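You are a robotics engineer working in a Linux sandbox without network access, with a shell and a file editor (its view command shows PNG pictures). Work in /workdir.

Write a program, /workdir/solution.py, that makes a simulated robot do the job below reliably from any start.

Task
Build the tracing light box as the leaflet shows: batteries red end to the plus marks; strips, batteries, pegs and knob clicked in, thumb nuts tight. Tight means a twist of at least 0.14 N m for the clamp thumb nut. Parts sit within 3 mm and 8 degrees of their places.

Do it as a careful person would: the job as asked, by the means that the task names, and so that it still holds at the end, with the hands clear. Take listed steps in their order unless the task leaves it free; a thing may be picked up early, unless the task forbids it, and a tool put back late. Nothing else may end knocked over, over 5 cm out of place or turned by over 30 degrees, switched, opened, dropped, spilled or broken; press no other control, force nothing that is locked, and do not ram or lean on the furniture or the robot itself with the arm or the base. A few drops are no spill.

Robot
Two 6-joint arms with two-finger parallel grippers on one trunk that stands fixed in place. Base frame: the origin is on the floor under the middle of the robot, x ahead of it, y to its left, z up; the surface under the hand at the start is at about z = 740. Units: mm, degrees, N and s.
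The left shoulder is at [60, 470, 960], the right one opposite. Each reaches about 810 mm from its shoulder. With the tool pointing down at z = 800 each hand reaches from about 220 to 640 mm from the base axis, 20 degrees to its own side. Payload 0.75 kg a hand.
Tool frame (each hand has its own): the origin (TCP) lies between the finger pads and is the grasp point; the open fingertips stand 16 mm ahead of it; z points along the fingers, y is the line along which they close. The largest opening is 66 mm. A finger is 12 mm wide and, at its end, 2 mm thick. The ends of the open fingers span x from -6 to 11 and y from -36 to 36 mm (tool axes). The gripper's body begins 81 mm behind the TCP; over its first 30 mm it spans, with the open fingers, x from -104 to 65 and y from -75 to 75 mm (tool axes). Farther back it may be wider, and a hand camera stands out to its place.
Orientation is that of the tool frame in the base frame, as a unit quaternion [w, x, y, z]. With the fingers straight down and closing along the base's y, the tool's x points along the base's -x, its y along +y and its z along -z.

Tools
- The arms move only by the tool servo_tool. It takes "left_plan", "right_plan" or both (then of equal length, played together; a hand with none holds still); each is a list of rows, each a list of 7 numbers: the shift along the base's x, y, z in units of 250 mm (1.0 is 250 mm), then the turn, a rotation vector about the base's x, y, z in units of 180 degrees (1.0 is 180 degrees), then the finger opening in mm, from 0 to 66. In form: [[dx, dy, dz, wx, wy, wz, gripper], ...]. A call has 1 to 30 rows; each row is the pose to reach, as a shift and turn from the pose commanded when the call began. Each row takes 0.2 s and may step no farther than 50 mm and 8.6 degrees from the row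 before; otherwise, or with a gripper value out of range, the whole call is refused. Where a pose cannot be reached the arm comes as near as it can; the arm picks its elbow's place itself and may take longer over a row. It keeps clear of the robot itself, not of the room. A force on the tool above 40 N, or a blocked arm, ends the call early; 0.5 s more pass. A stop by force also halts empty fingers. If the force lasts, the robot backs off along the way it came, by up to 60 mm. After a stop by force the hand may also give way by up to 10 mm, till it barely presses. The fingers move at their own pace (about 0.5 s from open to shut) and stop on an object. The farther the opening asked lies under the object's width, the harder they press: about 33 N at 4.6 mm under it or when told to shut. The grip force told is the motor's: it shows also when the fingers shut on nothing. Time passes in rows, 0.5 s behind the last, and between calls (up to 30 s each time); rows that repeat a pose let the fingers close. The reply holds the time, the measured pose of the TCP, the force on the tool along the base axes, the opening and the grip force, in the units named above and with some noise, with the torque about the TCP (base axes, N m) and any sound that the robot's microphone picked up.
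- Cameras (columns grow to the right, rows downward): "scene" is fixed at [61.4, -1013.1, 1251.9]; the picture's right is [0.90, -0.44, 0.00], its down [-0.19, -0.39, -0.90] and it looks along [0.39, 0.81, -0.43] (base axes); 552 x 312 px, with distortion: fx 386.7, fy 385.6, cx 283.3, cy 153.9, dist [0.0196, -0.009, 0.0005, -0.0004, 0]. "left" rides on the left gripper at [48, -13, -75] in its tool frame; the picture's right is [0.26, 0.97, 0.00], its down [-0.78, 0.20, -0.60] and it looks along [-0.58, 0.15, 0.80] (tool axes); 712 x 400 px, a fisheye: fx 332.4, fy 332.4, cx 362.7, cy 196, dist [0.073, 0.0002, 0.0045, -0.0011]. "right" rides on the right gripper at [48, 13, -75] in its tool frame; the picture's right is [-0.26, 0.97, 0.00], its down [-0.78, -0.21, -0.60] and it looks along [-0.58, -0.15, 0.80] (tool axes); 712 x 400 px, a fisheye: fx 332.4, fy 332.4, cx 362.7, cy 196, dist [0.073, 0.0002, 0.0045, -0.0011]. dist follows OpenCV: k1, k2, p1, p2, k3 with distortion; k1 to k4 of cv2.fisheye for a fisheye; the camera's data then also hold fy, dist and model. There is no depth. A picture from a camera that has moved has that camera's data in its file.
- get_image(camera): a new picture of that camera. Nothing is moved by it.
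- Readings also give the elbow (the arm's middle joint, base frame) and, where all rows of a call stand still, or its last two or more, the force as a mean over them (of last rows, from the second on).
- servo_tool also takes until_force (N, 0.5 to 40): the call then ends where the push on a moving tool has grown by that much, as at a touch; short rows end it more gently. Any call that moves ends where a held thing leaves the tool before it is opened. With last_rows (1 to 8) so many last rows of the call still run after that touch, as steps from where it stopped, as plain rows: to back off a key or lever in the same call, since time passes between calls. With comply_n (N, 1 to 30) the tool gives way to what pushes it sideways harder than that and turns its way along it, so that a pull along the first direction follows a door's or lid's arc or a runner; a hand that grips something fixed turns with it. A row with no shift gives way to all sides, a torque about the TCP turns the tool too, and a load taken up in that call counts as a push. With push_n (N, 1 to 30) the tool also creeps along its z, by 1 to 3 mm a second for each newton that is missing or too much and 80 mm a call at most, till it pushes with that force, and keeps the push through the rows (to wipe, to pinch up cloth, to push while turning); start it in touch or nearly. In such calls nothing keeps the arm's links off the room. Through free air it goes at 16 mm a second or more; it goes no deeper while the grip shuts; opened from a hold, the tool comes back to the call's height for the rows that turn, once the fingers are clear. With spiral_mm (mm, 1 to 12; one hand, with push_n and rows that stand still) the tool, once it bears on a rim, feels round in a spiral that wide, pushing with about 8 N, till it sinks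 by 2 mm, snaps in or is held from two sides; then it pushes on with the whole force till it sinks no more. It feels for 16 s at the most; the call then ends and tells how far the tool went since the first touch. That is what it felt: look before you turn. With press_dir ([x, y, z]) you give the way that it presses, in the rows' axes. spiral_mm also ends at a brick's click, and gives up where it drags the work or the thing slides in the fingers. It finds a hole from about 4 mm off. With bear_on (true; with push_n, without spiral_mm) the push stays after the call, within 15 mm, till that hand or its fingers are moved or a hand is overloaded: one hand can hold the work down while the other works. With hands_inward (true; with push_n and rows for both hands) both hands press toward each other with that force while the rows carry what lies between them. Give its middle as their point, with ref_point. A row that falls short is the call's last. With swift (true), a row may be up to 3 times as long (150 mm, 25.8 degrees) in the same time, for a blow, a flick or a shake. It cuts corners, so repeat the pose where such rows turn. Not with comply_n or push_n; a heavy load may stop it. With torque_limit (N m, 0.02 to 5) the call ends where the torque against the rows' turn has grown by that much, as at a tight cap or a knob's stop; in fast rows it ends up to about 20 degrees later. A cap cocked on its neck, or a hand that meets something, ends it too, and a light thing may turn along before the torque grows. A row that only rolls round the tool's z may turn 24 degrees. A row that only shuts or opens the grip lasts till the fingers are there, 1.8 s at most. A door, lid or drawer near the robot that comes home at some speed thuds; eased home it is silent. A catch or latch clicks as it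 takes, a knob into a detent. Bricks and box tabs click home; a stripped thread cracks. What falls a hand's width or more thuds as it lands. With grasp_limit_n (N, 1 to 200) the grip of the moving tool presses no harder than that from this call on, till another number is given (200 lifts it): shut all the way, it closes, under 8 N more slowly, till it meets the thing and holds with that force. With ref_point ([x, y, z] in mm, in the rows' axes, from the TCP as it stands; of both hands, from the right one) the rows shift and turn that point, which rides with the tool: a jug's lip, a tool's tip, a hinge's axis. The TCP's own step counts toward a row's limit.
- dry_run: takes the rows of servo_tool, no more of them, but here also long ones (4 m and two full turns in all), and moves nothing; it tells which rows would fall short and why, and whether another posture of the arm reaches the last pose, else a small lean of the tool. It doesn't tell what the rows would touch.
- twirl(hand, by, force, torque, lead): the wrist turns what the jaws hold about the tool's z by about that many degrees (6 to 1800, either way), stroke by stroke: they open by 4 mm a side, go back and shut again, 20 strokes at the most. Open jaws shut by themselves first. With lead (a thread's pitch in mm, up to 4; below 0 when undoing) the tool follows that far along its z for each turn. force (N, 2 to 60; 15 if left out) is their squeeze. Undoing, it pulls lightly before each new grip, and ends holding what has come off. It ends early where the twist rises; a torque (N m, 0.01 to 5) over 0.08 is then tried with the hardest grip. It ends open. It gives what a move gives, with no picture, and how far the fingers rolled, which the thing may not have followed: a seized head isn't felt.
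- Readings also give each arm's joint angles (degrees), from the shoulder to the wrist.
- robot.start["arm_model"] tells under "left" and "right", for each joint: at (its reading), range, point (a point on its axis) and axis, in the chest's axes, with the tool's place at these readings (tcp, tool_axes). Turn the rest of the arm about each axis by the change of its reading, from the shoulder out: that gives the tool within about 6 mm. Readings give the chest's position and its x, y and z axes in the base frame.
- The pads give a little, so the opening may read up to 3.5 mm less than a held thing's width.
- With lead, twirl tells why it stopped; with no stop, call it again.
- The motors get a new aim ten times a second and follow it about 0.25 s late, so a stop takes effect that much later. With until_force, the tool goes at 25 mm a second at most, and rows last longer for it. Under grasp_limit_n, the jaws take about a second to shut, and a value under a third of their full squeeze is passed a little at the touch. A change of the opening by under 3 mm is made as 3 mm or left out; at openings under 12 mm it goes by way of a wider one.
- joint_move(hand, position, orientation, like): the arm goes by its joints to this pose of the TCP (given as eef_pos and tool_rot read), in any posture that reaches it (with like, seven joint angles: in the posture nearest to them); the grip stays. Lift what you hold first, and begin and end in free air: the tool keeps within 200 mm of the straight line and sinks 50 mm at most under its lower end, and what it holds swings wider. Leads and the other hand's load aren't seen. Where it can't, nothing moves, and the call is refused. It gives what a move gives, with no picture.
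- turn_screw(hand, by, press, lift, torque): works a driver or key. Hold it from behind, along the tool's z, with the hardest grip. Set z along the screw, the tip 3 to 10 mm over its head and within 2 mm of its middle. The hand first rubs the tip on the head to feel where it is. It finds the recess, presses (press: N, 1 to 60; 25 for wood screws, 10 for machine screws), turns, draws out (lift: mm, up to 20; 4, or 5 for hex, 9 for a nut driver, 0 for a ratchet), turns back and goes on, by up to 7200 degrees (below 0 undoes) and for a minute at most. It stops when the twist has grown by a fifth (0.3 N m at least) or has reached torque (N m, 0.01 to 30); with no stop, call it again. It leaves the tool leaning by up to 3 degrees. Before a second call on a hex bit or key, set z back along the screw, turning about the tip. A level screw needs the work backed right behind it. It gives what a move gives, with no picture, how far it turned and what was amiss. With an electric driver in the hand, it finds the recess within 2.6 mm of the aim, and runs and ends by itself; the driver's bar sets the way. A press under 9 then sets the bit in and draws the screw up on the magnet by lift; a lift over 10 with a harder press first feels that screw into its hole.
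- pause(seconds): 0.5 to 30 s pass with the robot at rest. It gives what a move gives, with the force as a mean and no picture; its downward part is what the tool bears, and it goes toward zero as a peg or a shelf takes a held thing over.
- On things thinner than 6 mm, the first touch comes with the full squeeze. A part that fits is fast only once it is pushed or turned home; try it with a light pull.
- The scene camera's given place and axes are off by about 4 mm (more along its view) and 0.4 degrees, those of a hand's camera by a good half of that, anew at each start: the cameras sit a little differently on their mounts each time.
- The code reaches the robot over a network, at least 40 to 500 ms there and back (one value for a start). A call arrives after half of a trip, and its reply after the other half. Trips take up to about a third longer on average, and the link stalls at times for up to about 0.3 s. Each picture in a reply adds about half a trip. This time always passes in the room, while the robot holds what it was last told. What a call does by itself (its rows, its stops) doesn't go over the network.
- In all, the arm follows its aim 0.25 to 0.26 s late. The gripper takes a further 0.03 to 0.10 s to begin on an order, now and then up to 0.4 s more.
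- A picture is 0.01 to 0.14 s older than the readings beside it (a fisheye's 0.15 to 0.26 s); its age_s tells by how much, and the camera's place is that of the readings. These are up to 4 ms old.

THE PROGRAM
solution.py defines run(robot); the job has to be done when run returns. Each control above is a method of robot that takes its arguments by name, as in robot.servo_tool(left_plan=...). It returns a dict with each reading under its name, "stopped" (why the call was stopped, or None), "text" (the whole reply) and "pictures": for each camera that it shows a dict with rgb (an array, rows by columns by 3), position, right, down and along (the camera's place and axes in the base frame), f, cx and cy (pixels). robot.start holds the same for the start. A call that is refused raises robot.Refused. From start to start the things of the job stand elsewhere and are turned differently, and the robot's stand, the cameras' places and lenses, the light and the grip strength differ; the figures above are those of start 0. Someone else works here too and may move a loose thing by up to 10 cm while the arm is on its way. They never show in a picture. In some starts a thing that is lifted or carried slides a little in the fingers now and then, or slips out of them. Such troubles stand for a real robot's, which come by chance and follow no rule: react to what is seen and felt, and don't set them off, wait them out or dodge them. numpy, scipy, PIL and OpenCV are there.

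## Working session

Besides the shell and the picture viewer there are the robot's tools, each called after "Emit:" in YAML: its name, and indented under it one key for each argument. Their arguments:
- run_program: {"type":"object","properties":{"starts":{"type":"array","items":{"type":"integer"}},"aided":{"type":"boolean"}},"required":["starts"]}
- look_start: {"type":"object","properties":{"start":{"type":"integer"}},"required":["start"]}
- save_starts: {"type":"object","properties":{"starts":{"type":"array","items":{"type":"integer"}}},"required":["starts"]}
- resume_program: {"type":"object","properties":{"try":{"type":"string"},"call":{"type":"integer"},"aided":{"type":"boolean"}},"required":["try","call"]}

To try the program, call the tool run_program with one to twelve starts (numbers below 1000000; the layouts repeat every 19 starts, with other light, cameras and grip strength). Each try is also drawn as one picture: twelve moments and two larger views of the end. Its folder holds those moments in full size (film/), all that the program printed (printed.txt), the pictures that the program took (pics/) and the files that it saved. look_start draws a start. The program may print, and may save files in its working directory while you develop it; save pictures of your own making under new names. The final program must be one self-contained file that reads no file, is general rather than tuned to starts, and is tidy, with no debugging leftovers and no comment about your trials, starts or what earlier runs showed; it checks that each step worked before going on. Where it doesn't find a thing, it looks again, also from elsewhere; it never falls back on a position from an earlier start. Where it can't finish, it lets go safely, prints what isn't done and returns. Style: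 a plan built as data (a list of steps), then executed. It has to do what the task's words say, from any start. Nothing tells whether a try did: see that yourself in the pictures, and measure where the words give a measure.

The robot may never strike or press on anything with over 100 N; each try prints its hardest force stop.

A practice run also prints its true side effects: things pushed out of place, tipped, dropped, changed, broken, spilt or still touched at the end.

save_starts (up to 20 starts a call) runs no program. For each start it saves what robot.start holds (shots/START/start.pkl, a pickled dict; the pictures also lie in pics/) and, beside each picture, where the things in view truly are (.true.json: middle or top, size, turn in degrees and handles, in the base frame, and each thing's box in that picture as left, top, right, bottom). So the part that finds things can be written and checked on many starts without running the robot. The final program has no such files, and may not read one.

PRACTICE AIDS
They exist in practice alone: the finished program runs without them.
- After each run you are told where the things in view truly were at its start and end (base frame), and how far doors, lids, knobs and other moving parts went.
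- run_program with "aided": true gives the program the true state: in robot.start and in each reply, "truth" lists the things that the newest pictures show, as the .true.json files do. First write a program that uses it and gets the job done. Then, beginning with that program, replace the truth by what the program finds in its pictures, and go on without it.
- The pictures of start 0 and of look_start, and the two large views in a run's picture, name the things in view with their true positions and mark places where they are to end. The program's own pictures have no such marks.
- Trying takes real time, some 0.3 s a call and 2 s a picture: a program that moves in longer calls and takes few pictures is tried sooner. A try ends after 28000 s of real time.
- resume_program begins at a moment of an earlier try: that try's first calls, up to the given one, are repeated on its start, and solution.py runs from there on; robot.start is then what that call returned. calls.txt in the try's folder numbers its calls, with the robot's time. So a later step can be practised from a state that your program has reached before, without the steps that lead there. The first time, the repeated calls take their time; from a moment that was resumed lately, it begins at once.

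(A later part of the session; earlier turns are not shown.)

```bash
cd /workdir && cat src/a_base.py src/b_shape.py src/c_arm.py
```

```text
import itertools
from copy import copy
from dataclasses import dataclass, field, replace
from functools import cache

import cv2
import numpy as np
from scipy import ndimage
from scipy.spatial import ConvexHull
from scipy.spatial.transform import Rotation

# ----------------------------------------------------------------------------------------------
# Rigid motions (4 x 4 matrices; mm and degrees)
# ----------------------------------------------------------------------------------------------

X, Y, Z = np.eye(3)
COMPASS = np.array([(np.cos(a), np.sin(a), 0) for a in np.arange(8) * np.pi / 4])


class Trouble(Exception):
    """A step did not work out."""


def norm(v):
    return float(np.linalg.norm(v))


def ramp(value, zero, one):
    return np.clip((value - zero) / (one - zero), 0, 1)


def unit(v):
    v = np.asarray(v, float)
    return v / np.maximum(np.linalg.norm(v, axis=-1, keepdims=True), 1e-12)


def rot(axis, degrees):
    return turn_matrix(unit(axis) * degrees)


def turn_matrix(vector):
    return cv2.Rodrigues(np.radians(np.asarray(vector, float)))[0]


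def turn_vector(matrix):
    return np.degrees(Rotation.from_matrix(matrix[:3, :3]).as_rotvec())


def pose(place=(0, 0, 0), axes=np.eye(3)):
    T = np.eye(4)
    T[:3, :3], T[:3, 3] = axes, place
    return T


def inv(T):
    return pose(-T[:3, :3].T @ T[:3, 3], T[:3, :3].T)


def apply(T, points):
    return np.asarray(points, float) @ T[:3, :3].T + T[:3, 3]


def moved(T, step):
    """T shifted by step[:3] and turned about its own origin by step[3:], in the outer axes."""
    return pose(T[:3, 3] + step[:3], turn_matrix(step[3:]) @ T[:3, :3])


def shifted(T, shift):
    return pose(shift) @ T


def swung(T, centre, degrees):
    """T turned about the vertical through a point."""
    return pose(centre, rot(Z, degrees)) @ pose(-centre) @ T


def gap(A, B):
    """The step that takes A to B."""
    return np.r_[B[:3, 3] - A[:3, 3], turn_vector(B[:3, :3] @ A[:3, :3].T)]


def angle(a, b):
    return float(np.degrees(np.arccos(np.clip(unit(a) @ unit(b), -1, 1))))


def heading(v):
    return float(np.degrees(np.arctan2(v[1], v[0])))


def frame(z, x):
    """Axes with the given z, and with x as near to the given one as can be."""
    z = unit(z)
    y = unit(np.cross(z, x))
    return np.column_stack([np.cross(y, z), y, z])
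# ----------------------------------------------------------------------------------------------
# Shapes made of blocks and rods
# ----------------------------------------------------------------------------------------------

COLOURS = dict(mat=(95, 145, 120), wood=(225, 175, 115), table=(240, 215, 165), white=(240, 240, 238),
               black=(48, 48, 52), steel=(165, 160, 155), brass=(185, 155, 50), blue=(60, 100, 200),
               red=(185, 35, 35), orange=(230, 120, 50), grey=(130, 130, 136), led=(240, 220, 70),
               hole=(14, 14, 14), alloy=(205, 207, 210))
PAINT = {name: i for i, name in enumerate(COLOURS)}
PALETTE = np.array(list(COLOURS.values()), float)


def block(xs, ys, zs, paint, axes=np.eye(3)):
    ends = np.array([xs, ys, zs], float)
    return False, ends.mean(1), np.abs(ends[:, 1] - ends[:, 0]) / 2, axes, PAINT[paint]


def rod(x, y, zs, radius, paint):
    return True, np.array([x, y, np.mean(zs)]), np.array([radius, radius, abs(zs[1] - zs[0]) / 2]), np.eye(3), PAINT[paint]


def span(middle, width):
    return middle - width / 2, middle + width / 2


class Shape:
    """Solids in a frame of their own, with points on their edges and on their skin."""

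    def __init__(self, solids, step=1.5):
        self.solids = solids
        self.round, self.middle, self.half, self.axes, self.paint = (np.array(a) for a in zip(*solids))
        marks = []
        for k, (is_round, _, half, _, _) in enumerate(solids):
            if is_round:
                a = np.linspace(0, 2 * np.pi, max(12, int(2 * np.pi * half[0] / min(step, 1.0))), endpoint=False)
                for end in (-1, 1):
                    marks += [(k, np.cos(t), np.sin(t), end, -np.sin(t), np.cos(t), 0) for t in a]
                continue
            for i in np.flatnonzero(half > 0.7):
                count = int(np.clip(2 * half[i] / step, 1, 260))
                for s, t in itertools.product((-1, 1), repeat=2):
                    marks += [(k, *np.roll([u, s, t], i), *np.eye(3)[i])
                              for u in (np.arange(count) + 0.5) / count * 2 - 1]
        self.marks = np.array(marks)
        rims = self.marks[self.round[self.marks[:, 0].astype(int)]]
        marks = np.vstack([self.marks] + [rims * (1, 1, 1, f, 1, 1, 1) for f in (0.2, 0.6)])
        skin = self.points(marks[:, 0].astype(int), marks[:, 1:4])
        self.low, self.high = skin.min(0), skin.max(0)
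        self.size = float(np.linalg.norm(skin, axis=1).max())
        self.skin = skin[np.unique(np.round(skin / max(2.5, self.size / 20)), axis=0, return_index=True)[1]]

    def edges(self, eye):
        """Solid, scaled place and direction of points on the edges and outlines seen from eye."""
        marks = [self.marks]
        for k in np.flatnonzero(self.round & (self.half[:, 2] > 1.2)):
            e = (eye - self.middle[k]) @ self.axes[k]
            if np.hypot(e[0], e[1]) > 1.2 * self.half[k, 0]:
                spread = np.arccos(self.half[k, 0] / np.hypot(e[0], e[1]))
                count = int(2 * self.half[k, 2])
                for a in np.arctan2(e[1], e[0]) + np.array([-spread, spread]):
                    marks.append([(k, np.cos(a), np.sin(a), u, 0, 0, 1)
                                  for u in (np.arange(count) + 0.5) / count * 2 - 1])
        marks = np.vstack(marks)
        k = marks[:, 0].astype(int)
        return k, marks[:, 1:4], np.einsum("nij,nj->ni", self.axes[k], marks[:, 4:])

    def points(self, k, scaled):
        return self.middle[k] + np.einsum("nij,nj->ni", self.axes[k], scaled * self.half[k])


def joined(bodies):
    """One shape of several at their poses."""
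    return Shape([(is_round, apply(T, middle), half, T[:3, :3] @ axes, paint)
                  for shape, T in bodies for is_round, middle, half, axes, paint in shape.solids])


class Scene:
    """Shapes at their poses, for rays and distances."""

    def __init__(self, bodies):
        self.first = np.cumsum([0] + [len(shape.round) for shape, _ in bodies])
        self.body = np.repeat(np.arange(len(bodies)), np.diff(self.first))
        self.round = np.concatenate([shape.round for shape, _ in bodies])
        self.half = np.concatenate([shape.half for shape, _ in bodies])
        self.paint = np.concatenate([shape.paint for shape, _ in bodies])
        self.middle = np.concatenate([apply(T, shape.middle) for shape, T in bodies])
        self.axes = np.concatenate([T[:3, :3] @ shape.axes for shape, T in bodies])
        self.radius = np.linalg.norm(self.half, axis=1)
        self.extent = np.einsum("kij,kj->ki", np.abs(self.axes), self.half)

    def cast(self, eye, rays):
        """Depth, solid (-1 for none) and surface normal where the rays first hit."""
        to = self.middle - eye
        ray, k = np.nonzero((to * to).sum(1) - (rays @ to.T) ** 2 < self.radius ** 2)
        o = np.einsum("ki,kij->kj", -to, self.axes)[k]
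        d = np.einsum("ni,nij->nj", rays[ray], self.axes[k]) + 1e-12
        t = np.stack([(-self.half[k] - o) / d, (self.half[k] - o) / d])
        near, far = t.min(0), t.max(0)
        is_round = self.round[k]
        a, b = (d[:, :2] ** 2).sum(1), (o[:, :2] * d[:, :2]).sum(1)
        root = b * b - a * ((o[:, :2] ** 2).sum(1) - self.half[k, 0] ** 2)
        near[is_round, 0] = np.where(root > 0, (-b - np.sqrt(np.abs(root))) / a, np.inf)[is_round]
        far[is_round, 0] = ((-b + np.sqrt(np.abs(root))) / a)[is_round]
        near[is_round, 1], far[is_round, 1] = -np.inf, np.inf
        enter = near.max(1)
        hits = np.flatnonzero((enter < far.min(1)) & (enter > 0))
        hits = hits[np.argsort(-enter[hits])]
        face = near[hits].argmax(1)
        local = -np.sign(d[hits]) * np.eye(3)[face]
        wall = is_round[hits] & (face == 0)
        local[wall] = unit((o + d * np.minimum(enter, 1e6)[:, None])[hits][wall] * (1, 1, 0))
        depth, solid, normal = np.full(len(rays), 1e6), np.full(len(rays), -1), np.tile(Z, (len(rays), 1))
        depth[ray[hits]], solid[ray[hits]] = enter[hits], k[hits]
        normal[ray[hits]] = np.einsum("nij,nj->ni", self.axes[k[hits]], local)
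        return depth, solid, normal

    def looks(self, solid, normal):
        """The colours expected of those hits."""
        paint = np.where(solid < 0, PAINT["table"], self.paint[solid])
        return paint, PALETTE[paint] * (0.72 + 0.28 * np.maximum(normal[:, 2:], -0.5))

    def distance(self, points, within=25.0):
        """Each point's distance to the nearest solid (negative inside), capped at within."""
        low, high = self.middle - self.extent - within, self.middle + self.extent + within
        near = np.flatnonzero(((low < points.max(0)) & (high > points.min(0))).all(1))
        boxed = [(points[:, axis, None] > low[near, axis]) & (points[:, axis, None] < high[near, axis]) for axis in range(3)]
        i, k = np.nonzero(boxed[0] & boxed[1] & boxed[2])
        k = near[k]
        local = np.einsum("ni,nij->nj", points[i] - self.middle[k], self.axes[k])
        out = np.abs(local) - self.half[k]
        is_round = self.round[k]
        out[is_round, 0] = (np.hypot(local[:, 0], local[:, 1]) - self.half[k, 0])[is_round]
        out[is_round, 1] = -1e3
        result = np.full(len(points), within, float)
        np.minimum.at(result, i, np.linalg.norm(np.maximum(out, 0), axis=1) + np.minimum(out.max(1), 0))
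        return result
# ----------------------------------------------------------------------------------------------
# The arms and the grippers
# ----------------------------------------------------------------------------------------------

SIDE = dict(left=-1, right=1)
UPPER_ARM, FOREARM, WRIST_TO_TCP = np.array([59.55, 0, 300]), 300.0, 199.8
JOINT_LOW = np.array([-175, -104, 11.3, -175, -105, -175])
JOINT_HIGH = np.array([175, 70, 152, 175, 126, 175])
TRUNK = Shape([block((-100, 170), (-800, 800), (500, 950), "black")], 100)
DOWN = np.diag([-1.0, 1.0, -1.0])
TIP = np.array([3.8, 0, 16])
CAMERA_PLACE, CAMERA_VIEW = np.array([48, 0, -75.4]), np.array([-0.585, 0, 0.811])
FINGER_EDGES = np.array([[(-1.0, 0, 16), (-21, 5.44, -40)], [(-1, 0, 15.75), (8, 0.15, 16.2)],
                         [(8.58, 2.1, 16), (17.94, 21.47, -30)]])


def shoulder(side):
    return np.array([60.0, -470.0 * SIDE[side], 960.0])


def links(side, joints):
    """Tool pose, elbow, wrist and the six joint axes for these joint angles."""
    s = SIDE[side]
    waist = rot(Z, s * joints[0])
    upper = waist @ rot(Y, joints[1])
    fore = upper @ rot(Y, joints[2])
    rolled = fore @ rot(Z, s * joints[3])
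    tool = rolled @ rot(Y, joints[4]) @ rot(Z, s * joints[5])
    elbow = shoulder(side) + upper @ UPPER_ARM
    wrist = elbow + FOREARM * fore[:, 2]
    axes = np.array([s * Z, waist[:, 1], waist[:, 1], s * fore[:, 2], rolled[:, 1], s * tool[:, 2]])
    return pose(wrist + WRIST_TO_TCP * tool[:, 2], tool), elbow, wrist, axes


def jacobian(side, joints):
    """The tool's step (mm, degrees) for one degree of each joint."""
    tool, elbow, wrist, axes = links(side, joints)
    pivots = np.array([shoulder(side), shoulder(side), elbow, wrist, wrist, wrist])
    return np.vstack([np.radians(np.cross(axes, tool[:3, 3] - pivots)).T, axes.T])


def postures(side, tools):
    """For tool poses: the joint angles with the elbow up, and the distance from the shoulder to the wrist."""
    s, upper = SIDE[side], norm(UPPER_ARM)
    w = tools[..., :3, 3] - WRIST_TO_TCP * tools[..., :3, 2] - shoulder(side)
    stretch = np.linalg.norm(w, axis=-1)
    bend = np.arccos(np.clip((stretch ** 2 - upper ** 2 - FOREARM ** 2) / (2 * upper * FOREARM), -1, 1))
    waist, crank = np.arctan2(w[..., 1], w[..., 0]), np.arctan2(UPPER_ARM[0], UPPER_ARM[2])
    lean = np.arctan2(np.hypot(w[..., 0], w[..., 1]), w[..., 2]) - np.arctan2(FOREARM * np.sin(bend), upper + FOREARM * np.cos(bend))
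    cw, sw, cl, sl = (f(a)[..., None] for a in (waist, lean + bend) for f in (np.cos, np.sin))
    ahead, across, up = cw * tools[..., 0, :3] + sw * tools[..., 1, :3], cw * tools[..., 1, :3] - sw * tools[..., 0, :3], tools[..., 2, :3]
    under, along = cl * ahead - sl * up, sl * ahead + cl * up
    return np.degrees(np.stack([s * waist, lean - crank, bend + crank, s * np.arctan2(across[..., 2], under[..., 2]),
                                np.arccos(np.clip(along[..., 2], -1, 1)), s * np.arctan2(along[..., 1], -along[..., 0])], -1)), stretch


def camera_mount(side):
    s = SIDE[side]
    axes = np.array([[-0.256 * s, -0.7756, -0.577], [0.9667, -0.2052 * s, -0.153 * s], [0, -0.597, 0.8022]])
    u, _, v = np.linalg.svd(axes)
    return pose((48, 12.7 * s, -75.4), u @ v)


def finger_rings(depths):
    """The corners of the finger on the tool's +y side, when shut, at these distances behind its tip."""
    d = np.asarray(depths, float)[:, None]
    back, front, inner, outer = -1 - 0.357 * d, 8.6 + 0.205 * d, 0.097 * d, np.minimum(2.1 + 0.42 * d, 25.5)
    return np.stack([np.c_[x, y, 16 - d] for x, y in ((back, inner), (front, inner), (front, outer), (back, outer))], 1)


def knuckle():
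    a = np.radians(np.arange(-90, 91, 15))
    return np.array([(x, y, z) for x, z in zip(19.5 + 11 * np.cos(a), -52 + 11 * np.sin(a)) for y in (6, 12, 19, 25.5)])


def both_fingers(points, opening):
    one = points.reshape(-1, 3) + (0, opening / 2, 0)
    return one, one * (1, -1, 1)


def finger_mask(picture, mount, opening):
    """Where the picture is free of the hand's own fingers."""
    base = np.array([(x, y, z) for x in np.linspace(-25, 22, 9) for y in (6, 17, 29) for z in (-50, -60, -68, -75)])
    mask = np.zeros(picture.rgb.shape[:2], np.uint8)
    for piece in (finger_rings(np.linspace(0, 30, 6)), finger_rings(np.linspace(30, 66, 6)), knuckle(), base):
        for points in both_fingers(piece, opening):
            cv2.fillConvexPoly(mask, cv2.convexHull(np.round(picture.pixel(apply(inv(mount), points))).astype(np.int32)), 1)
    return cv2.dilate(mask, np.ones((7, 7), np.uint8)) == 0


def skin(xs, ys, zs, step=9.0):
    axes = [np.linspace(a, b, int(abs(b - a) / step) + 2) for a, b in (xs, ys, zs)]
    return np.array([p for p in itertools.product(*axes) if any(v in ends for v, ends in zip(p, (xs, ys, zs)))])


def _finger_skin():
    rings = finger_rings([0, 2, 4, 6.5, 9, 12, 16, 21, 27, 34, 42, 51, 60, 70])
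    sides = [rings + (np.roll(rings, -1, 1) - rings) * u for u in (0, 0.25, 0.5, 0.75)]
    return np.vstack([np.reshape(sides, (-1, 3)), knuckle()[::3]])


FINGER_SKIN = _finger_skin()
BODY_SKIN = np.vstack([skin((-32, 24), (-75, 75), (-81, -115)), skin((-28, 28), (-26, 26), (-115, -215), 16),
                       skin((-104, -50), (-24, 24), (-105, -155), 12), skin((42, 65), (-24, 24), (-73, -97))])
BODY_CORNERS = BODY_SKIN[ConvexHull(BODY_SKIN).vertices]
BODY_MARGIN = 4.0


def hand_room(scene, tool, opening, within=25.0):
    """How near the gripper comes to the scene at a tool pose; its body counts as a little larger."""
    fingers = np.vstack(both_fingers(FINGER_SKIN, opening))
    return min(scene.distance(apply(tool, fingers), within).min(),
               scene.distance(apply(tool, BODY_SKIN), within + BODY_MARGIN).min() - BODY_MARGIN)
```

```bash
cd /workdir && cat src/d_see.py src/e_things.py
```

```text
# ----------------------------------------------------------------------------------------------
# Pictures, and fitting shapes to the edges in them
# ----------------------------------------------------------------------------------------------

MAT_HUE = np.array([0.77, 1, 0.885])


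def colour_cast(rgb):
    """A camera's colour cast, judged by the green mat; None if it sees too little of that."""
    pixels = cv2.blur(rgb, (5, 5))[::3, ::3].reshape(-1, 3).astype(float)
    r, g, b = pixels.T
    mat = (r + b < 1.8 * g) & (r < 0.93 * g) & (g > 60) & (g < 230)
    return np.median(pixels[mat] / g[mat, None], axis=0) / MAT_HUE if mat.sum() > 1500 else None


def balanced(rgb, cast):
    """A picture without its colour cast; what is burnt out stays white."""
    image = cv2.GaussianBlur(rgb.astype(np.float32), (0, 0), 0.7)
    share = ramp(image.min(2, keepdims=True), 252, 200)
    return np.minimum(image * (1 + share * (1 / cast - 1)), 255).astype(np.float32)


class Picture:
    """One fisheye picture. self.pose is the camera's pose as best known."""

    def __init__(self, data, cast):
        self.rgb = np.asarray(data["rgb"])
        own = colour_cast(self.rgb)
        self.cast = cast if own is None else own
        self.image = balanced(self.rgb, self.cast)
        self.focal = np.array([data["f"], data.get("fy", data["f"])], float)
        self.centre = np.array([data["cx"], data["cy"]], float)
        self.lens = np.array(data["dist"], float)
        u, _, v = np.linalg.svd(np.column_stack([data["right"], data["down"], data["along"]]))
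        self.told = pose(data["position"], u @ v)
        self.pose = self.told
        self.free = np.ones(self.rgb.shape[:2], bool)
        self.paints, self.reading, self.registered = None, None, False

    def _bend(self, theta):
        t, k = theta * theta, self.lens
        return 1 + t * (k[0] + t * (k[1] + t * (k[2] + t * k[3])))

    def pixel(self, q):
        """Pixels of points given in the camera's frame."""
        r = np.hypot(q[..., 0], q[..., 1]) + 1e-12
        theta = np.minimum(np.arctan2(r, q[..., 2]), 1.7)
        return q[..., :2] * (theta * self._bend(theta) / r)[..., None] * self.focal + self.centre

    def project(self, points):
        return self.pixel((np.asarray(points, float) - self.pose[:3, 3]) @ self.pose[:3, :3])

    def rays(self, pixels):
        m = (np.asarray(pixels, float) - self.centre) / self.focal
        theta = r = np.linalg.norm(m, axis=-1) + 1e-12
        for _ in range(6):
            theta = r / self._bend(theta)
        return np.concatenate([m * (np.sin(theta) / r)[..., None], np.cos(theta)[..., None]], -1) @ self.pose[:3, :3].T

    def on_level(self, pixels, height):
        rays = self.rays(pixels)
        return self.pose[:3, 3] + rays * ((height - self.pose[2, 3]) / np.minimum(rays[..., 2], -1e-3))[..., None]

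    def shows(self, pixels, border=2):
        """Whether the pixels lie in the picture and not on the hand's own fingers."""
        rows, columns = self.free.shape
        u, v = np.round(pixels[..., 0]).astype(int), np.round(pixels[..., 1]).astype(int)
        inside = (u >= border) & (u < columns - border) & (v >= border) & (v < rows - border)
        return inside & self.free[np.clip(v, 0, rows - 1), np.clip(u, 0, columns - 1)]

    def colours(self, pixels):
        pixels = np.asarray(pixels, np.float32)
        if not pixels.size:
            return np.zeros(pixels.shape[:-1] + (3,))
        grid = pixels.reshape(len(pixels), -1, 2)
        found = cv2.remap(self.image, grid[..., 0], grid[..., 1], cv2.INTER_CUBIC, borderMode=cv2.BORDER_REPLICATE)
        return found.reshape(pixels.shape[:-1] + (3,))


class Edges:
    """Points on the visible edges of one body of a scene, and the edges found near each in a picture."""

    PEAKS = 4

    def __init__(self, picture, bodies, index, reach, lines=None, spacing=4):
        self.picture = picture
        shape, T = bodies[index]
        scene, eye = Scene(bodies), picture.pose[:3, 3]
        solid, scaled, tangent = shape.edges(apply(inv(T), eye))
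        local = shape.points(solid, scaled)
        if lines is not None:
            local, tangent = np.vstack([local, lines[0]]), np.vstack([tangent, lines[1]])
            solid, scaled = np.r_[solid, np.full(len(lines[0]), -1)], np.vstack([scaled, lines[0]])
        points = apply(T, local)
        pixels = picture.project(points)
        keep = np.flatnonzero(picture.shows(pixels))
        run = picture.project(points[keep] + 0.2 * tangent[keep] @ T[:3, :3].T) - pixels[keep]
        normal = unit(run)[:, ::-1] * (1, -1)
        cell = np.c_[pixels[keep] // spacing, solid[keep], np.round(normal * 1.5)].astype(np.int64)
        first = np.unique(cell @ (1, 1000, 10 ** 6, 10 ** 10, 10 ** 11), return_index=True)[1]
        keep, normal = keep[first], normal[first]
        points, pixels, solid = points[keep], pixels[keep], solid[keep]
        line = solid < 0
        distance = np.linalg.norm(points - eye, axis=1)
        sides = []
        for side in (-1, 1):
            depth, hit, facing = scene.cast(eye, picture.rays(pixels + side * normal * np.where(line, 3, 1.3)[:, None]))
            sides.append((depth, hit, *scene.looks(hit, facing)))
        (_, hit0, paint0, colour0), (_, hit1, paint1, colour1) = sides
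        own = solid + scene.first[index]
        hidden = scene.cast(eye, unit(points - eye))[0] < distance - 0.6
        change = colour1 - colour0
        strong = np.linalg.norm(change, axis=1) > 28
        shiny = (paint0 == PAINT["steel"]) | (paint1 == PAINT["steel"])
        step_edge = ((hit0 == own) | (hit1 == own)) & strong & ~shiny
        good = ~hidden & np.where(line, (paint0 == PAINT["mat"]) & (paint1 == PAINT["mat"]), step_edge)
        self.local, self.solid, self.scaled = local[keep][good], solid[good], scaled[keep][good]
        self.pixels, self.normal, self.line = pixels[good], normal[good], line[good]
        self.crease = (paint0 == paint1)[good] & ~self.line
        self._search(colour0[good], colour1[good], reach)

    def _search(self, before, after, reach):
        steps = np.arange(-reach - 3, reach + 3.01, 0.5)
        pixels = self.pixels[:, None] + steps[:, None] * self.normal[:, None]
        seen = self.picture.colours(pixels)
        change = seen[:, 7:-3] - seen[:, 3:-7]
        size = np.linalg.norm(change, axis=2)
        level = seen[:, 5:-5].mean(2) + 25
        along = np.einsum("nsc,nc->ns", change, unit(after - before))
        hue = [np.linalg.norm(chroma(found) - chroma(wanted)[:, None], axis=2)
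               for found, wanted in ((seen[:, :-10], before), (seen[:, 10:], after))]
        tinted = np.linalg.norm(chroma(after) - chroma(before), axis=1) > 0.15
        turned = tinted[:, None] & (np.einsum("nsc,nc->ns", chroma(seen[:, 10:]) - chroma(seen[:, :-10]),
                                              unit(chroma(after) - chroma(before))) > 0.08)
        response = np.where(turned | self.crease[:, None], size, np.maximum(along, 0))
        quality = np.minimum(response / level / 0.22, 1) * np.exp(-(hue[0] ** 2 + hue[1] ** 2) / 0.1)
        quality[self.crease] *= 0.6
        grey = seen.mean(2)
        ridge = grey[:, 5:-5] - (grey[:, :-10] + grey[:, 10:]) / 2
        lopsided = np.abs(grey[:, :-10] - grey[:, 10:])
        response[self.line] = ridge[self.line]
        quality[self.line] = (np.clip((ridge - 0.5 * lopsided) / level / 0.035, 0, 1)
                              * np.exp(-(hue[0] ** 2 + hue[1] ** 2) / 0.05))[self.line]
        quality *= self.picture.shows(pixels[:, 5:-5])
        left, middle, right = response[:, :-2], response[:, 1:-1], response[:, 2:]
        wide = ndimage.maximum_filter1d(response, 7, axis=1)[:, 1:-1]
        score = np.where(middle >= wide, quality[:, 1:-1], 0)
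        offset = steps[6:-6] + 0.25 * np.clip((left - right) / np.minimum(left - 2 * middle + right, -1e-6), -1, 1)
        best = np.argsort(-score, axis=1)[:, :self.PEAKS]
        self.offset, self.quality = np.take_along_axis(offset, best, 1), np.take_along_axis(score, best, 1)

    def across(self, T):
        """How far across the edge each point moves when the body has the pose T."""
        return ((self.picture.project(apply(T, self.local)) - self.pixels) * self.normal).sum(1)

    def slopes(self, T):
        here = self.across(T)
        return np.column_stack([(self.across(moved(T, 0.01 * e)) - here) / 0.01 for e in np.eye(6)])


def chroma(rgb):
    return (rgb + 12) / (rgb + 12).sum(-1, keepdims=True) * np.sqrt(3)


def settle(slopes, offset, quality, stiffness, pull, starts, scales):
    """From each start, the step that best lays the points on found edges; the best of them, with its information."""
    x = starts
    for scale in scales:
        miss = offset - (x @ slopes.T)[..., None]
        like = quality * np.exp(-0.5 * (miss / scale) ** 2)
        share = like / (like.sum(2, keepdims=True) + 0.15)
        weight = share.sum(2) / (scale ** 2 * 3)
        aim = (share * offset).sum(2) / (scale ** 2 * 3)
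        information = (slopes.T * weight[:, None]) @ slopes
        x = np.linalg.solve(information + stiffness, (aim @ slopes + stiffness @ pull)[..., None])[..., 0]
    miss = offset - (x @ slopes.T)[..., None]
    like = (quality * np.exp(-0.5 * (miss / max(scales[-1], 0.9)) ** 2)).max(2)
    best = np.argmax(like.sum(1) - 0.5 * np.einsum("ki,ij,kj->k", x - pull, stiffness, x - pull))
    return x[best], information[best], like[best]


@dataclass
class Fit:
    pose: np.ndarray
    match: float
    count: int
    information: np.ndarray
    edges: list = field(default_factory=list)


def fit_body(views, shape, guess, spread, reaches=(10, 4), lines=None, tries=24):
    """Fits a shape to views, each a picture with the other bodies in it. spread: the guess's 6 x 6 covariance."""
    stiffness, T = np.linalg.inv(spread), guess
    chance = np.random.default_rng(0)
    fit = Fit(guess, 0.0, 0, np.zeros((6, 6)))
    for n, reach in enumerate(reaches):
        found = [Edges(picture, [(shape, T)] + others, 0, reach, lines, 4 if reach < 12 else 7)
                 for picture, others in views]
        if sum(len(e.local) for e in found) < 8:
            return Fit(guess, 0.0, 0, np.zeros((6, 6)))
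        starts = np.zeros((1, 6))
        if n == 0:
            starts = np.vstack([starts, chance.multivariate_normal(np.zeros(6), spread, tries)])
        scales = np.r_[np.geomspace(max(reach / 3, 1.2), 1.0, 6), 0.7, 0.6]
        step, information, like = settle(np.vstack([e.slopes(T) for e in found]), np.vstack([e.offset for e in found]),
                                         np.vstack([e.quality for e in found]), stiffness, gap(T, guess), starts, scales)
        T = moved(T, step)
        fit = Fit(T, float(like.mean()), len(like), information, found)
    return fit
# ----------------------------------------------------------------------------------------------
# The kit. All places are in the board's frame: on the mat, under the middle of the four studs
# ----------------------------------------------------------------------------------------------

TABLE_LEVEL = -9.0
MAT_X, MAT_Y = (-225, 105), (-410, 330)
STUDS = [(70, -78), (70, 78), (-70, -78), (-70, 78)]
HOLDERS_X, HOLDERS_Y, SHAFT_X = (-26, 4, 34, 64), -135, -59
POCKETS_Y = (-58, -29, 0, 29, 58)
RACK_X, RACK_HOLES = -185, (-56, 0, 56)
RACK = 2    # which of the board's solids it is
RAIL_TOP, WALL_TOP, STUD_TOP = 7.5, 29.6, 47.5
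BOTH = (-1, 1)


def board_solids():
    parts = [block(MAT_X, MAT_Y, (-2, 0), "mat"), block(MAT_X, MAT_Y, (TABLE_LEVEL, -2), "wood"),
             block(span(RACK_X, 20), (-75, 75), (0, 8.8), "wood"),
             block((-80, 80), (-175, 90), (0, 10), "wood"), block((-60, 60), (-82, 82), (9, 10.3), "white"),
             rod(SHAFT_X, HOLDERS_Y, (10, 16), 8, "alloy"), rod(SHAFT_X, HOLDERS_Y, (16, 26), 3, "steel")]
    parts += [rod(RACK_X, y, (8.3, 8.85), 3.4, "hole") for y in RACK_HOLES]
    parts += [rod(x, y, (WALL_TOP, STUD_TOP), 2.8, "steel") for x, y in STUDS]
    for s in BOTH:
        parts += [block((s * 60, s * 80), (-90, 90), (10, WALL_TOP), "wood"),
                  block((-60, 60), (s * 82, s * 90), (10, WALL_TOP), "wood"),
                  block(span(10.3, 100), span(225 + s * 50, 9.8), (0, RAIL_TOP), "wood")]
        parts += [block(span(x, 25.3), span(225 + s * 60, 9.5), (0, RAIL_TOP), "wood") for x in (-180, -120)]
        for y in POCKETS_Y:
            parts += [block((s * 49, s * 53), span(y, 18.6), (10, 18.6), "black")]
            parts += [block((s * 38, s * 49), (y + t * 7, y + t * 9.3), (10, 17.8), "black") for t in BOTH]
        for y, t in ((-175.7, -1), (90.7, 1)):
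            parts += [block((s * 80.7, s * 86.6), (y - t * 14, y + t * 5.9), (0, 7.7), "wood"),
                      block((s * 66.7, s * 80.7), (y, y + t * 5.9), (0, 7.7), "wood")]
        parts += [block(span(x + s * 9.5, 4.4), span(y + t * 18, 4.4), (0, 4.7), "wood")
                  for x in (-170, -95) for y in (-245, -340.3) for t in BOTH]
    for x in HOLDERS_X:
        parts += [block(span(x, 8), span(HOLDERS_Y, 54), (10, 13.4), "black"),
                  block(span(x, 8), span(-169.4, 2), (10, 10.2), "red"),
                  block(span(x, 2), span(-169.4, 8), (10, 10.2), "red")]
        for s in BOTH:
            parts += [block(span(x, 12), (HOLDERS_Y + s * 26, HOLDERS_Y + s * 29), (10, 28), "steel")]
            parts += [block((x + t * 7.6, x + t * 10.3), span(HOLDERS_Y + s * 18, 5.6), (10, 20.9), "black") for t in BOTH]
    return parts


def grid_lines():
    marks = [(x, y, 0, 0, 1, 0) for x in np.arange(-210.2, 100, 50) for y in np.arange(-405, 315, 2.0)]
    marks += [(x, y, 0, 1, 0, 0) for y in np.arange(-390.2, 315, 50) for x in np.arange(-220, 100, 2.0)]
    return np.split(np.array(marks), 2, axis=1)


BOARD, GRID, HERE = Shape(board_solids()), grid_lines(), np.eye(4)
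FITTINGS = Shape(BOARD.solids[2:], 50)
RAILS = np.array([middle + half * (u, v, 1) for middle, half in zip(BOARD.middle, BOARD.half) if middle[2] + half[2] == RAIL_TOP
                  for u in np.linspace(-1, 1, 21) for v in BOTH])
TABLE = Shape([block((-250, 600), (-900, 900), (TABLE_LEVEL - 30, TABLE_LEVEL), "table")], 50)


def level(points):
    """The height of the bare mat or table at these places."""
    x, y = np.moveaxis(np.asarray(points)[..., :2], -1, 0)
    return np.where((x > MAT_X[0]) & (x < MAT_X[1]) & (y > MAT_Y[0]) & (y < MAT_Y[1]), 0.0, TABLE_LEVEL)


@dataclass
class Kind:
    """A sort of part. Its frame has z up when it is built in; a battery's z points to its red end."""
    shape: Shape
    paints: tuple         # those it is told by
    rests: list           # how it can lie: axes, and the turn about the vertical after which it looks the same
    pinches: list         # how it can be held: the line of the jaws, the width, the middle, and a cost
    twins: list           # the turns in its own frame that leave it as good as it was
    round: bool = False
    raised: float = 0.0   # by the rails that it is laid out on
    pitch: float = 0.0    # of a row of like marks along its x
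    sockets: tuple = ()   # places where it may stand upright in the rack


def drilled(x, y, zs, radius):
    return rod(x, y, (zs[0] - 0.02, zs[1] + 0.02), radius, "hole")


def bar(paint, ticks, holes):
    return Shape([block((-10, 10), (-90, 90), (-4, 4), paint)] + [drilled(0, y, (-4, 4), r) for y, r in holes]
                 + [block((-8, 8), span(y, 2), (3.9, 4.03), "white") for y in ticks])


def along(line, width, direction, offsets, cost_per_mm=0.0, cost=0.0):
    return [(line, width, direction * offset, cost + cost_per_mm * abs(offset)) for offset in offsets]


UP, SIDEWAYS, UPSIDE_DOWN, ROLLED = np.eye(3), rot(Y, 90), rot(X, 180), rot(X, 90)
HALF_TURNS, SPINS = [UP, rot(Z, 180)], [rot(Z, a) for a in np.arange(0, 360, 10)]
PEG_SOCKETS = tuple((RACK_X, y, 14.7) for y in RACK_HOLES)
BAR_RESTS = [(UP, 180), (SIDEWAYS, 360)]
BAR_PINCHES = along(X, 20, Y, (0, -30, 30, -48, 48, -64, 64), 0.012) + along(Z, 8, Y, (0, -48, 48), 0.012)
KINDS = {
    "panel": Kind(Shape([block((-80, 80), (-90, 90), (-2, 2), "white")]
                        + [block((-24.8, 24.8), (s * 80, s * 90), (2, 14), "grey") for s in BOTH]
                        + [drilled(x, y, (-2, 2), 3.5) for x, y in STUDS]),
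                  ("white", "grey"), [(UP, 180)], [(Y, 10, np.array([0, s * 85, 7]), 0) for s in BOTH], HALF_TURNS, raised=RAIL_TOP),
    "scale bar": Kind(bar("white", [], [(-78, 3.55), (78, 3.55)]), ("white",), BAR_RESTS, BAR_PINCHES, HALF_TURNS, raised=RAIL_TOP),
    "peg bar": Kind(bar("black", (-58, -20, 20, 58), [(-78, 3.55), (78, 3.55), (-40, 3.3), (0, 3.3), (40, 3.3)]),
                    ("black",), BAR_RESTS, BAR_PINCHES, HALF_TURNS, raised=RAIL_TOP),
    "battery": Kind(Shape([rod(0, 0, (-24.8, 11.2), 6.9, "blue"), rod(0, 0, (11.2, 24), 6.95, "red")]),
                    ("blue", "red"), [(SIDEWAYS, 360)], along(X, 14, Z, (0, -10, 10, -18, 18), 0.15), SPINS, True),
    "strip": Kind(Shape([block((-47.8, 47.8), (-5.85, 5.85), (-6.3, 6.2), "alloy"), block((-43, 43), (-5.2, 5.2), (6, 6.3), "white")]
                        + [block(span(x, 5), (-2.5, 2.5), (6, 6.5), "led") for x in np.arange(-35, 36, 10)]),
                  ("white", "led"), [(UP, 180), (ROLLED, 360), (UPSIDE_DOWN, 180)],
                  along(Y, 12, X, (0, -20, 20), 0.1) + along(Z, 13, X, (0, -25, 25), 0.02), HALF_TURNS, pitch=10),
    "nut": Kind(Shape([rod(0, 0, (-3.5, 6.4), 10.3, "brass"), rod(0, 0, (-6.4, -3.5), 7, "brass"), drilled(0, 0, (-6.4, 6.4), 3.1)]),
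                ("brass",), [(UP, 0), (SIDEWAYS, 360), (UPSIDE_DOWN, 0)], along(X, 20.6, Z, (1.5,)) + along(Z, 13, Z, (0,)), SPINS, True),
    "round peg": Kind(Shape([rod(0, 0, (-5.9, 5.9), 5.9, "orange"), rod(0, 0, (-12.5, -5.9), 2.8, "orange")]),
                      ("orange",), [(SIDEWAYS, 360), (UPSIDE_DOWN, 0)], along(X, 12, Z, (0,)), SPINS, True, sockets=PEG_SOCKETS),
    "flat peg": Kind(Shape([block((-3.5, 3.5), (-8.8, 8.8), (-5.9, 5.9), "orange"), block((-2.6, 2.6), (-2.9, 2.9), (-12.7, -5.9), "orange")]),
                     ("orange",), [(SIDEWAYS, 360), (ROLLED, 360), (UPSIDE_DOWN, 180), (rot(X, 49), 360)],
                     along(Y, 18, Z, (0,)) + along(X, 7, Z, (0,)), HALF_TURNS, sockets=PEG_SOCKETS),
    "knob": Kind(Shape([rod(0, 0, (-8, 8), 10.8, "black"), drilled(0, 0, (-8, 3), 3.4)]),
                 ("black",), [(UP, 0), (UPSIDE_DOWN, 0), (SIDEWAYS, 360)],
                 along(X, 22, Z, (0,)) + along(Z, 16, Z, (0,), cost=0.5), SPINS, True),
}


@dataclass(eq=False)
class Thing:
    name: str
    pose: np.ndarray
    worth: float      # how sure the pictures are of it
    built_in: bool = False
    clicked: bool = False       # or, for a nut, caught on its thread
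    setbacks: int = 0           # how often it could not be taken
    balks: int = 0              # how often it would not go home from its guides
    ambiguous: bool = False     # whether the pictures would also allow it to lie another way up
    laid: list = field(default_factory=list)    # how it has been laid down so far

    @property
    def kind(self):
        return KINDS[self.name]

    @property
    def shape(self):
        return self.kind.shape
```

```bash
cd /workdir && cat src/f_rig.py src/g_arm.py
```

```text
# ----------------------------------------------------------------------------------------------
# What is known of the robot's errors and of its place at the board
# ----------------------------------------------------------------------------------------------

class Calibration:
    """A Kalman filter. For each arm: joint offsets, joint play and camera mount; then the base's pose."""

    OFFSET = np.array([1.0, 1.0, 1.0, 2.2, 2.2, 2.2])
    PLAY = np.array([0.08, 0.05, 0.05, 0.15, 0.12, 0.15])
    MOUNT = np.array([2.0, 2.0, 2.0, 0.2, 0.2, 0.2])
    BASE = np.array([15.0, 15.0, 5.0, 0.05, 0.05, 3.0])
    FIRST = dict(left=0, right=18)

    def __init__(self):
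        self.base = pose((0, 0, -749))
        self.state = np.zeros(42)
        self.spread = np.diag(np.r_[np.tile(np.r_[self.OFFSET, self.PLAY, self.MOUNT], 2), self.BASE] ** 2)

    def offsets(self, side, state=None):
        own = (self.state if state is None else state)[self.FIRST[side]:]
        return own[:6] + own[6:12]

    def mount(self, side, state=None):
        return moved(camera_mount(side), (self.state if state is None else state)[self.FIRST[side] + 12:][:6])

    def base_pose(self, state=None):
        return moved(HERE, (self.state if state is None else state)[36:]) @ self.base

    def tool(self, side, joints, told, state=None):
        """The tool's pose at the board, from its joint angles and its pose as told."""
        bent = links(side, joints + self.offsets(side, state))[0] @ inv(links(side, joints)[0])
        return self.base_pose(state) @ bent @ told

    def camera(self, side, joints, told, state=None):
        return self.tool(side, joints, told, state) @ self.mount(side, state)

    def board_slopes(self, side, joints, told):
        """How the board seems to step in a picture for a change of each entry of the state."""
        here = self.camera(side, joints, told)
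        slopes = np.zeros((6, 42))
        for k in np.r_[self.FIRST[side]:self.FIRST[side] + 18, 36:42]:
            there = self.camera(side, joints, told, self.state + 1e-3 * np.eye(42)[k])
            slopes[:, k] = gap(HERE, here @ inv(there)) / 1e-3
        return slopes

    def learn(self, slopes, step, information):
        """Takes in a step that was fitted with this filter's own spread as its prior."""
        gain = self.spread @ slopes.T
        prior = slopes @ gain
        self.state = self.state + gain @ np.linalg.solve(prior, step)
        self.spread = self.spread - gain @ np.linalg.solve(np.eye(6) + information @ prior, information) @ gain.T
        self.spread = (self.spread + self.spread.T) / 2

    def arm_moved(self, side, change):
        """The play in the joints is the less known the farther they have turned."""
        own = self.FIRST[side] + 6 + np.arange(6)
        kept = np.ones(42)
        kept[own] = np.exp(-(np.abs(change) + 0.2 * np.abs(change).max()) / 8)
        self.state *= kept
        self.spread *= np.outer(kept, kept)
        self.spread[own, own] += self.PLAY ** 2 * (1 - kept[own] ** 2)

    def forget_board(self):
        """From now on the board is known only as well as its mat gives it."""
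        self.state[36:], self.spread[36:], self.spread[:, 36:] = 0, 0, 0
        self.spread[36:, 36:] = np.diag(self.BASE ** 2)

    def board_moved(self, by, degrees):
        self.spread[36:, 36:] += np.diag(np.array([by, by, 0, 0, 0, degrees]) ** 2)


def is_mat(rgb):
    r, g, b = np.moveaxis(rgb, -1, 0)
    return (g > 1.1 * r + 3) & (g > 1.02 * b) & (g > 45)


def rough_board(pictures):
    """The board's pose in the pictures' frame to a few centimetres, from where they show the green mat."""
    cell, size = 6, 260
    votes, seen = np.zeros((size, size), np.float32), np.zeros((size, size), np.float32)
    centre = np.mean([p.pose[:2, 3] for p in pictures], 0)
    ground = np.dstack([*np.meshgrid(*[(np.arange(size) - size / 2) * cell] * 2), np.zeros((size, size))])
    ground[..., :2] += centre
    for picture in pictures:
        pixels = picture.project(ground)
        shown = picture.shows(pixels) & (np.linalg.norm(ground - picture.pose[:3, 3], axis=2) < 2.5 * picture.pose[2, 3])
        votes += shown * np.where(is_mat(picture.colours(pixels)), 1.0, -0.6)
        seen += shown
    best = (0.0, None)
    for yaw in range(-24, 25, 3):
        x, y, _ = np.moveaxis((ground - np.r_[centre, 0])[50:-50, 50:-50] @ rot(Z, yaw), -1, 0)
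        mat = (x > MAT_X[0]) & (x < MAT_X[1]) & (y > MAT_Y[0]) & (y < MAT_Y[1])
        template = (mat & ~((np.abs(x) < 85) & (y > -180) & (y < 95))).astype(np.float32)
        _, score, _, at = cv2.minMaxLoc(cv2.matchTemplate(votes / np.maximum(seen, 1), template, cv2.TM_CCORR))
        if score > best[0]:
            best = score, pose(np.r_[centre + (np.array(at) - 50) * cell, 0], rot(Z, yaw))
    return best[1] if best[0] > 300 else None


def finger_step(picture, mount, opening, spread):
    """The step of the camera's mount that lays the fingers' edges on those in the picture, with its information."""
    along = [np.linspace(0.04, 0.85, 22), np.linspace(0.2, 0.8, 8), np.linspace(0.04, 0.85, 22)]
    points = np.vstack([a + (b - a) * u[:, None] for (a, b), u in zip(FINGER_EDGES, along)])
    runs = np.repeat(unit(FINGER_EDGES[:, 1] - FINGER_EDGES[:, 0]), [len(u) for u in along], axis=0)
    ahead, inner = (np.vstack(both_fingers(p, opening)) for p in (points + 0.3 * runs, np.tile((3, 3, 3), (len(points), 1))))
    points = np.vstack(both_fingers(points, opening))
    step, information = np.zeros(6), np.zeros((6, 6))
    for reach in (18, 9, 4, 2):
        def pixels_at(where, change):
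            return picture.pixel(apply(inv(moved(mount, step + change)), where))
        pixels = pixels_at(points, 0)
        normal = unit(pixels_at(ahead, 0) - pixels)[:, ::-1] * (1, -1)
        normal *= np.sign(((pixels - pixels_at(inner, 0)) * normal).sum(1))[:, None]
        steps = np.arange(-reach - 2, reach + 2.1, 0.25)
        grey = picture.colours(pixels[:, None] + steps[:, None] * normal[:, None]).mean(2).clip(1) + 60
        rise = np.log(grey[:, 8:] / grey[:, :-8]) * (grey[:, :-8] < 190)
        near = np.exp(-0.5 * ((np.arange(rise.shape[1]) - rise.argmax(1)[:, None]) / 5) ** 2)
        share = near * np.maximum(grey[:, 8:] - grey[:, :-8], 0) ** 2
        offset = (share * steps[4:-4]).sum(1) / (share.sum(1) + 1e-9)
        slopes = np.column_stack([((pixels_at(points, 0.01 * e) - pixels) * normal).sum(1) / 0.01 for e in np.eye(6)])
        change, information, like = settle(slopes, offset[:, None], 1.0 * (rise.max(1) > 0.2)[:, None], np.linalg.inv(spread),
                                           -step, np.zeros((1, 6)), np.geomspace(reach / 1.5, 0.8, 6))
        step = step + change
    return (step, information) if like.mean() > 0.55 else None
# ----------------------------------------------------------------------------------------------
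# Moving a soft arm
# ----------------------------------------------------------------------------------------------

STIFFNESS = np.array([3700.0, 3900.0, 3600.0, 1000.0, 1000.0, 1000.0])   # N mm for a degree
ROW_UNITS = np.array([250, 250, 250, 180, 180, 180])
REACH, LEAST_PITCH, OPEN, EMPTY = 603.0, 6.0, 66.0, 2.0


def give(side, joints):
    """By how many degrees each joint sags under the arm's weight, and how far friction holds it back."""
    tool, elbow, wrist, axes = links(side, joints)
    hand = wrist + 100 * tool[:3, 2]

    def torque(joint, pivot, at):
        return axes[joint] @ np.cross(at - pivot, -Z)
    sag = np.array([0, 0.00245 * torque(1, shoulder(side), hand), 0.0019 * torque(2, elbow, hand),
                    0.005 * torque(3, wrist, hand), 0.005 * torque(4, wrist, hand), 0])
    return sag, np.array([0.31, 0.12, 0.26, 0.15, 0.12, 0.15]) + np.array([0, 0.5, 0.25, 0.2, 0.2, 0]) * np.abs(sag)


def eased(count):
    u = np.arange(1, count + 1) / count
    return u * u * (3 - 2 * u)


class Arm:
    """One arm. Poses are those of the tool at the board; joint angles are as the arm reads them."""

    def __init__(self, robot, calibration, side):
        self.robot, self.calibration, self.side = robot, calibration, side
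        self.joints, self.command, self.anchored, self.held, self.hold = None, None, False, None, None
        self.shunned = {}    # for a kind of part, the added cost of grips that have failed
        self.clicked = self.resisted = False
        self.cast = np.ones(3)
        self.take(robot.start)
        self.jaws = min(OPEN, round(self.opening))

    def take(self, reply):
        def read(name):
            return reply[f"{self.side}_{name}"]
        joints = np.delete(np.array(read("joint angles"), float), 2)
        if self.joints is not None:
            self.calibration.arm_moved(self.side, joints - self.joints)
        self.joints, self.opening, self.reply = joints, read("opening"), reply
        self.told = pose(read("eef_pos"), Rotation.from_quat(np.roll(read("tool_rot"), -1)).as_matrix())
        self.wrench = np.r_[read("contact_force"), read("ft_torque")]
        self.listen(reply)

    def listen(self, reply):
        sounds = " ".join(line for line in reply["text"].splitlines() if "heard" in line)
        self.clicked |= "snap" in sounds or "click" in sounds

    @property
    def tool(self):
        return self.calibration.tool(self.side, self.joints, self.told)

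    def tool_at(self, joints):
        return self.calibration.base_pose() @ links(self.side, joints + self.calibration.offsets(self.side))[0]

    def leeway(self, tools):
        """For tool poses: the joint angles, and the mm or degrees that they leave to the nearest limit."""
        offsets = self.calibration.offsets(self.side)
        joints, stretch = postures(self.side, inv(self.calibration.base_pose()) @ tools)
        joints = joints - offsets
        spare = np.minimum(joints - JOINT_LOW, JOINT_HIGH - joints).min(-1)
        return joints, np.minimum(np.minimum(spare, joints[..., 4] - LEAST_PITCH), np.minimum(REACH - stretch, 1.5 * (joints[..., 2] - 20)))

    def solve(self, tool, spare=4.0):
        """The joint angles for a tool pose, or None where the arm cannot take it."""
        joints, leeway = self.leeway(tool)
        return joints if leeway > spare else None

    def exact_joints(self):
        """The joint angles, more finely than they are read."""
        slopes = jacobian(self.side, self.joints)[:3, :3]
        miss = self.told[:3, 3] - links(self.side, self.joints)[0][:3, 3]
        return self.joints + np.r_[np.linalg.solve(slopes.T @ slopes + 4 * np.eye(3), slopes.T @ miss), 0, 0, 0]

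    def bend(self, joints, force, at=None):
        """How far the motors' aim must lie beyond these angles for the tool to press with a force at a point."""
        torque = np.cross(np.zeros(3) if at is None else at - self.tool_at(joints)[:3, 3], force)
        to_base = self.calibration.base_pose()[:3, :3]
        return np.r_[np.degrees(np.asarray(force, float) @ to_base), torque @ to_base] @ jacobian(self.side, joints) / STIFFNESS

    def aim(self, joints, way=0):
        """What the motors must be told for the arm to come to these angles, each joint moving its way."""
        sag, band = give(self.side, joints)
        return joints - sag + way * band

    def anchor(self):
        """Gives the motors a known aim at which the arm stays where it is."""
        self.command = self.aim(self.exact_joints())
        tool = links(self.side, self.command)[0]
        try:
            self.take(self.robot.joint_move(hand=self.side, position=tool[:3, 3].tolist(),
                                            orientation=np.roll(Rotation.from_matrix(tool[:3, :3]).as_quat(), 1).tolist(),
                                            like=np.insert(self.command, 2, 0).tolist()))
            self.anchored = True
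        except self.robot.Refused:
            self.anchored = False

    def send(self, aims, jaws=None, **options):
        """Plays aims for the motors, a row each or more; tells whether they all ran."""
        jaws = np.broadcast_to(self.jaws if jaws is None else jaws, len(aims))
        rows, last = [], self.command
        for aim, width in zip(aims, jaws):
            step = gap(links(self.side, last)[0], links(self.side, aim)[0])
            count = int(max(norm(step[:3]) / 44, norm(step[3:]) / 7.8) / (3 if options.get("swift") else 1)) + 1
            rows += [(last + (aim - last) * (k + 1) / count, float(width)) for k in range(count)]
            last = aim
        for first in range(0, len(rows), 30):
            part, start = rows[first:first + 30], links(self.side, self.command)[0]
            plan = [(gap(start, links(self.side, aim)[0]) / ROW_UNITS).tolist() + [width] for aim, width in part]
            self.take(self.robot.servo_tool(**{self.side + "_plan": plan}, **options))
            self.command, self.jaws = part[-1]
            self.resisted = "torque grew" in self.reply["text"]
            halted = self.reply["stopped"] or "out of reach" in self.reply["text"]
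            if halted:
                self.anchor()
            if self.held and self.jaws == 0 and self.opening < EMPTY:
                raise Trouble(f"the {self.held.name} slipped out of the fingers")
            if halted:
                return False
        return True

    def leading(self, path, start):
        """The aims that take the arm along a path of joint angles, and the way in which each joint arrives."""
        aims, last, way = [], start, np.zeros(6)
        for joints in path:
            moving = np.abs(joints - last) > 0.025
            way, last = np.where(moving, np.sign(joints - last), way), np.where(moving, joints, last)
            aims.append(self.aim(joints, way))
        return aims, way

    def follow(self, path, jaws=None, **options):
        """Goes along a path of joint angles and comes to rest at its end; tells whether nothing stopped it."""
        aims, way = self.leading(path, self.exact_joints())
        return self.send(aims + [aims[-1]] * 2 + [self.aim(path[-1], 0.3 * way)], jaws, **options)

    def sweep(self, corners, speed=30.0):
        """Joint angles along straight lines in joint space, about speed mm a row, easing in and out."""
        corners = np.array([self.exact_joints(), *corners])
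        lengths = [max(norm(jacobian(self.side, (a + b) / 2)[:3] @ (b - a)), 4 * np.abs(b - a).max(), 1e-6)
                   for a, b in zip(corners, corners[1:])]
        marks = np.r_[0, np.cumsum(lengths)]
        at = eased(int(marks[-1] / speed) + 2) * marks[-1]
        return np.column_stack([np.interp(at, marks, column) for column in corners.T])

    def line(self, start, end, count):
        """Joint angles along a straight line of the tool; None where that leaves the arm's reach."""
        path = [self.solve(moved(start, gap(start, end) * u), -3.5) for u in eased(count)]
        return None if any(joints is None for joints in path) else np.array(path)

    def glide(self, end, speed=8.0, jaws=None):
        """Moves the tool in a straight line, about speed mm a row."""
        step = gap(self.tool, end)
        path = self.line(self.tool, end, int(max(norm(step[:3]), 2.5 * norm(step[3:])) / speed) + 2)
        if path is None:
            raise Trouble("a place is out of reach")
        return self.follow(path, jaws)

    def miss(self, tool):
        """From the fingertips to where they are in this tool pose."""
        return apply(tool, TIP) - apply(self.tool, TIP)

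    def relax(self):
        """Lets the arm stop pressing on whatever it touches."""
        self.send([self.aim(self.exact_joints())] * 2)

    def rock(self, tool, radius, rows, force=0.0, at=None):
        """Circles the tool about a pose, in circles that die down, and presses down with a force at a point."""
        k = np.arange(1, rows + 1)
        radii = radius * np.minimum(np.minimum(4 * k / rows, 1), 2.4 * (1 - k / rows))
        circles = radii[:, None] * np.c_[np.cos(0.9 * k), np.sin(0.9 * k), 0 * k]
        path = self.leeway(np.array([shifted(tool, shift) for shift in circles]))[0]
        aims = self.leading(path, self.exact_joints())[0] + [self.aim(path[-1])] * 2
        return self.send(np.array(aims) + self.bend(path[-1], -force * Z, at=at))

    def set_jaws(self, width, **options):
        self.send([self.command] * 2, width, **options)
```

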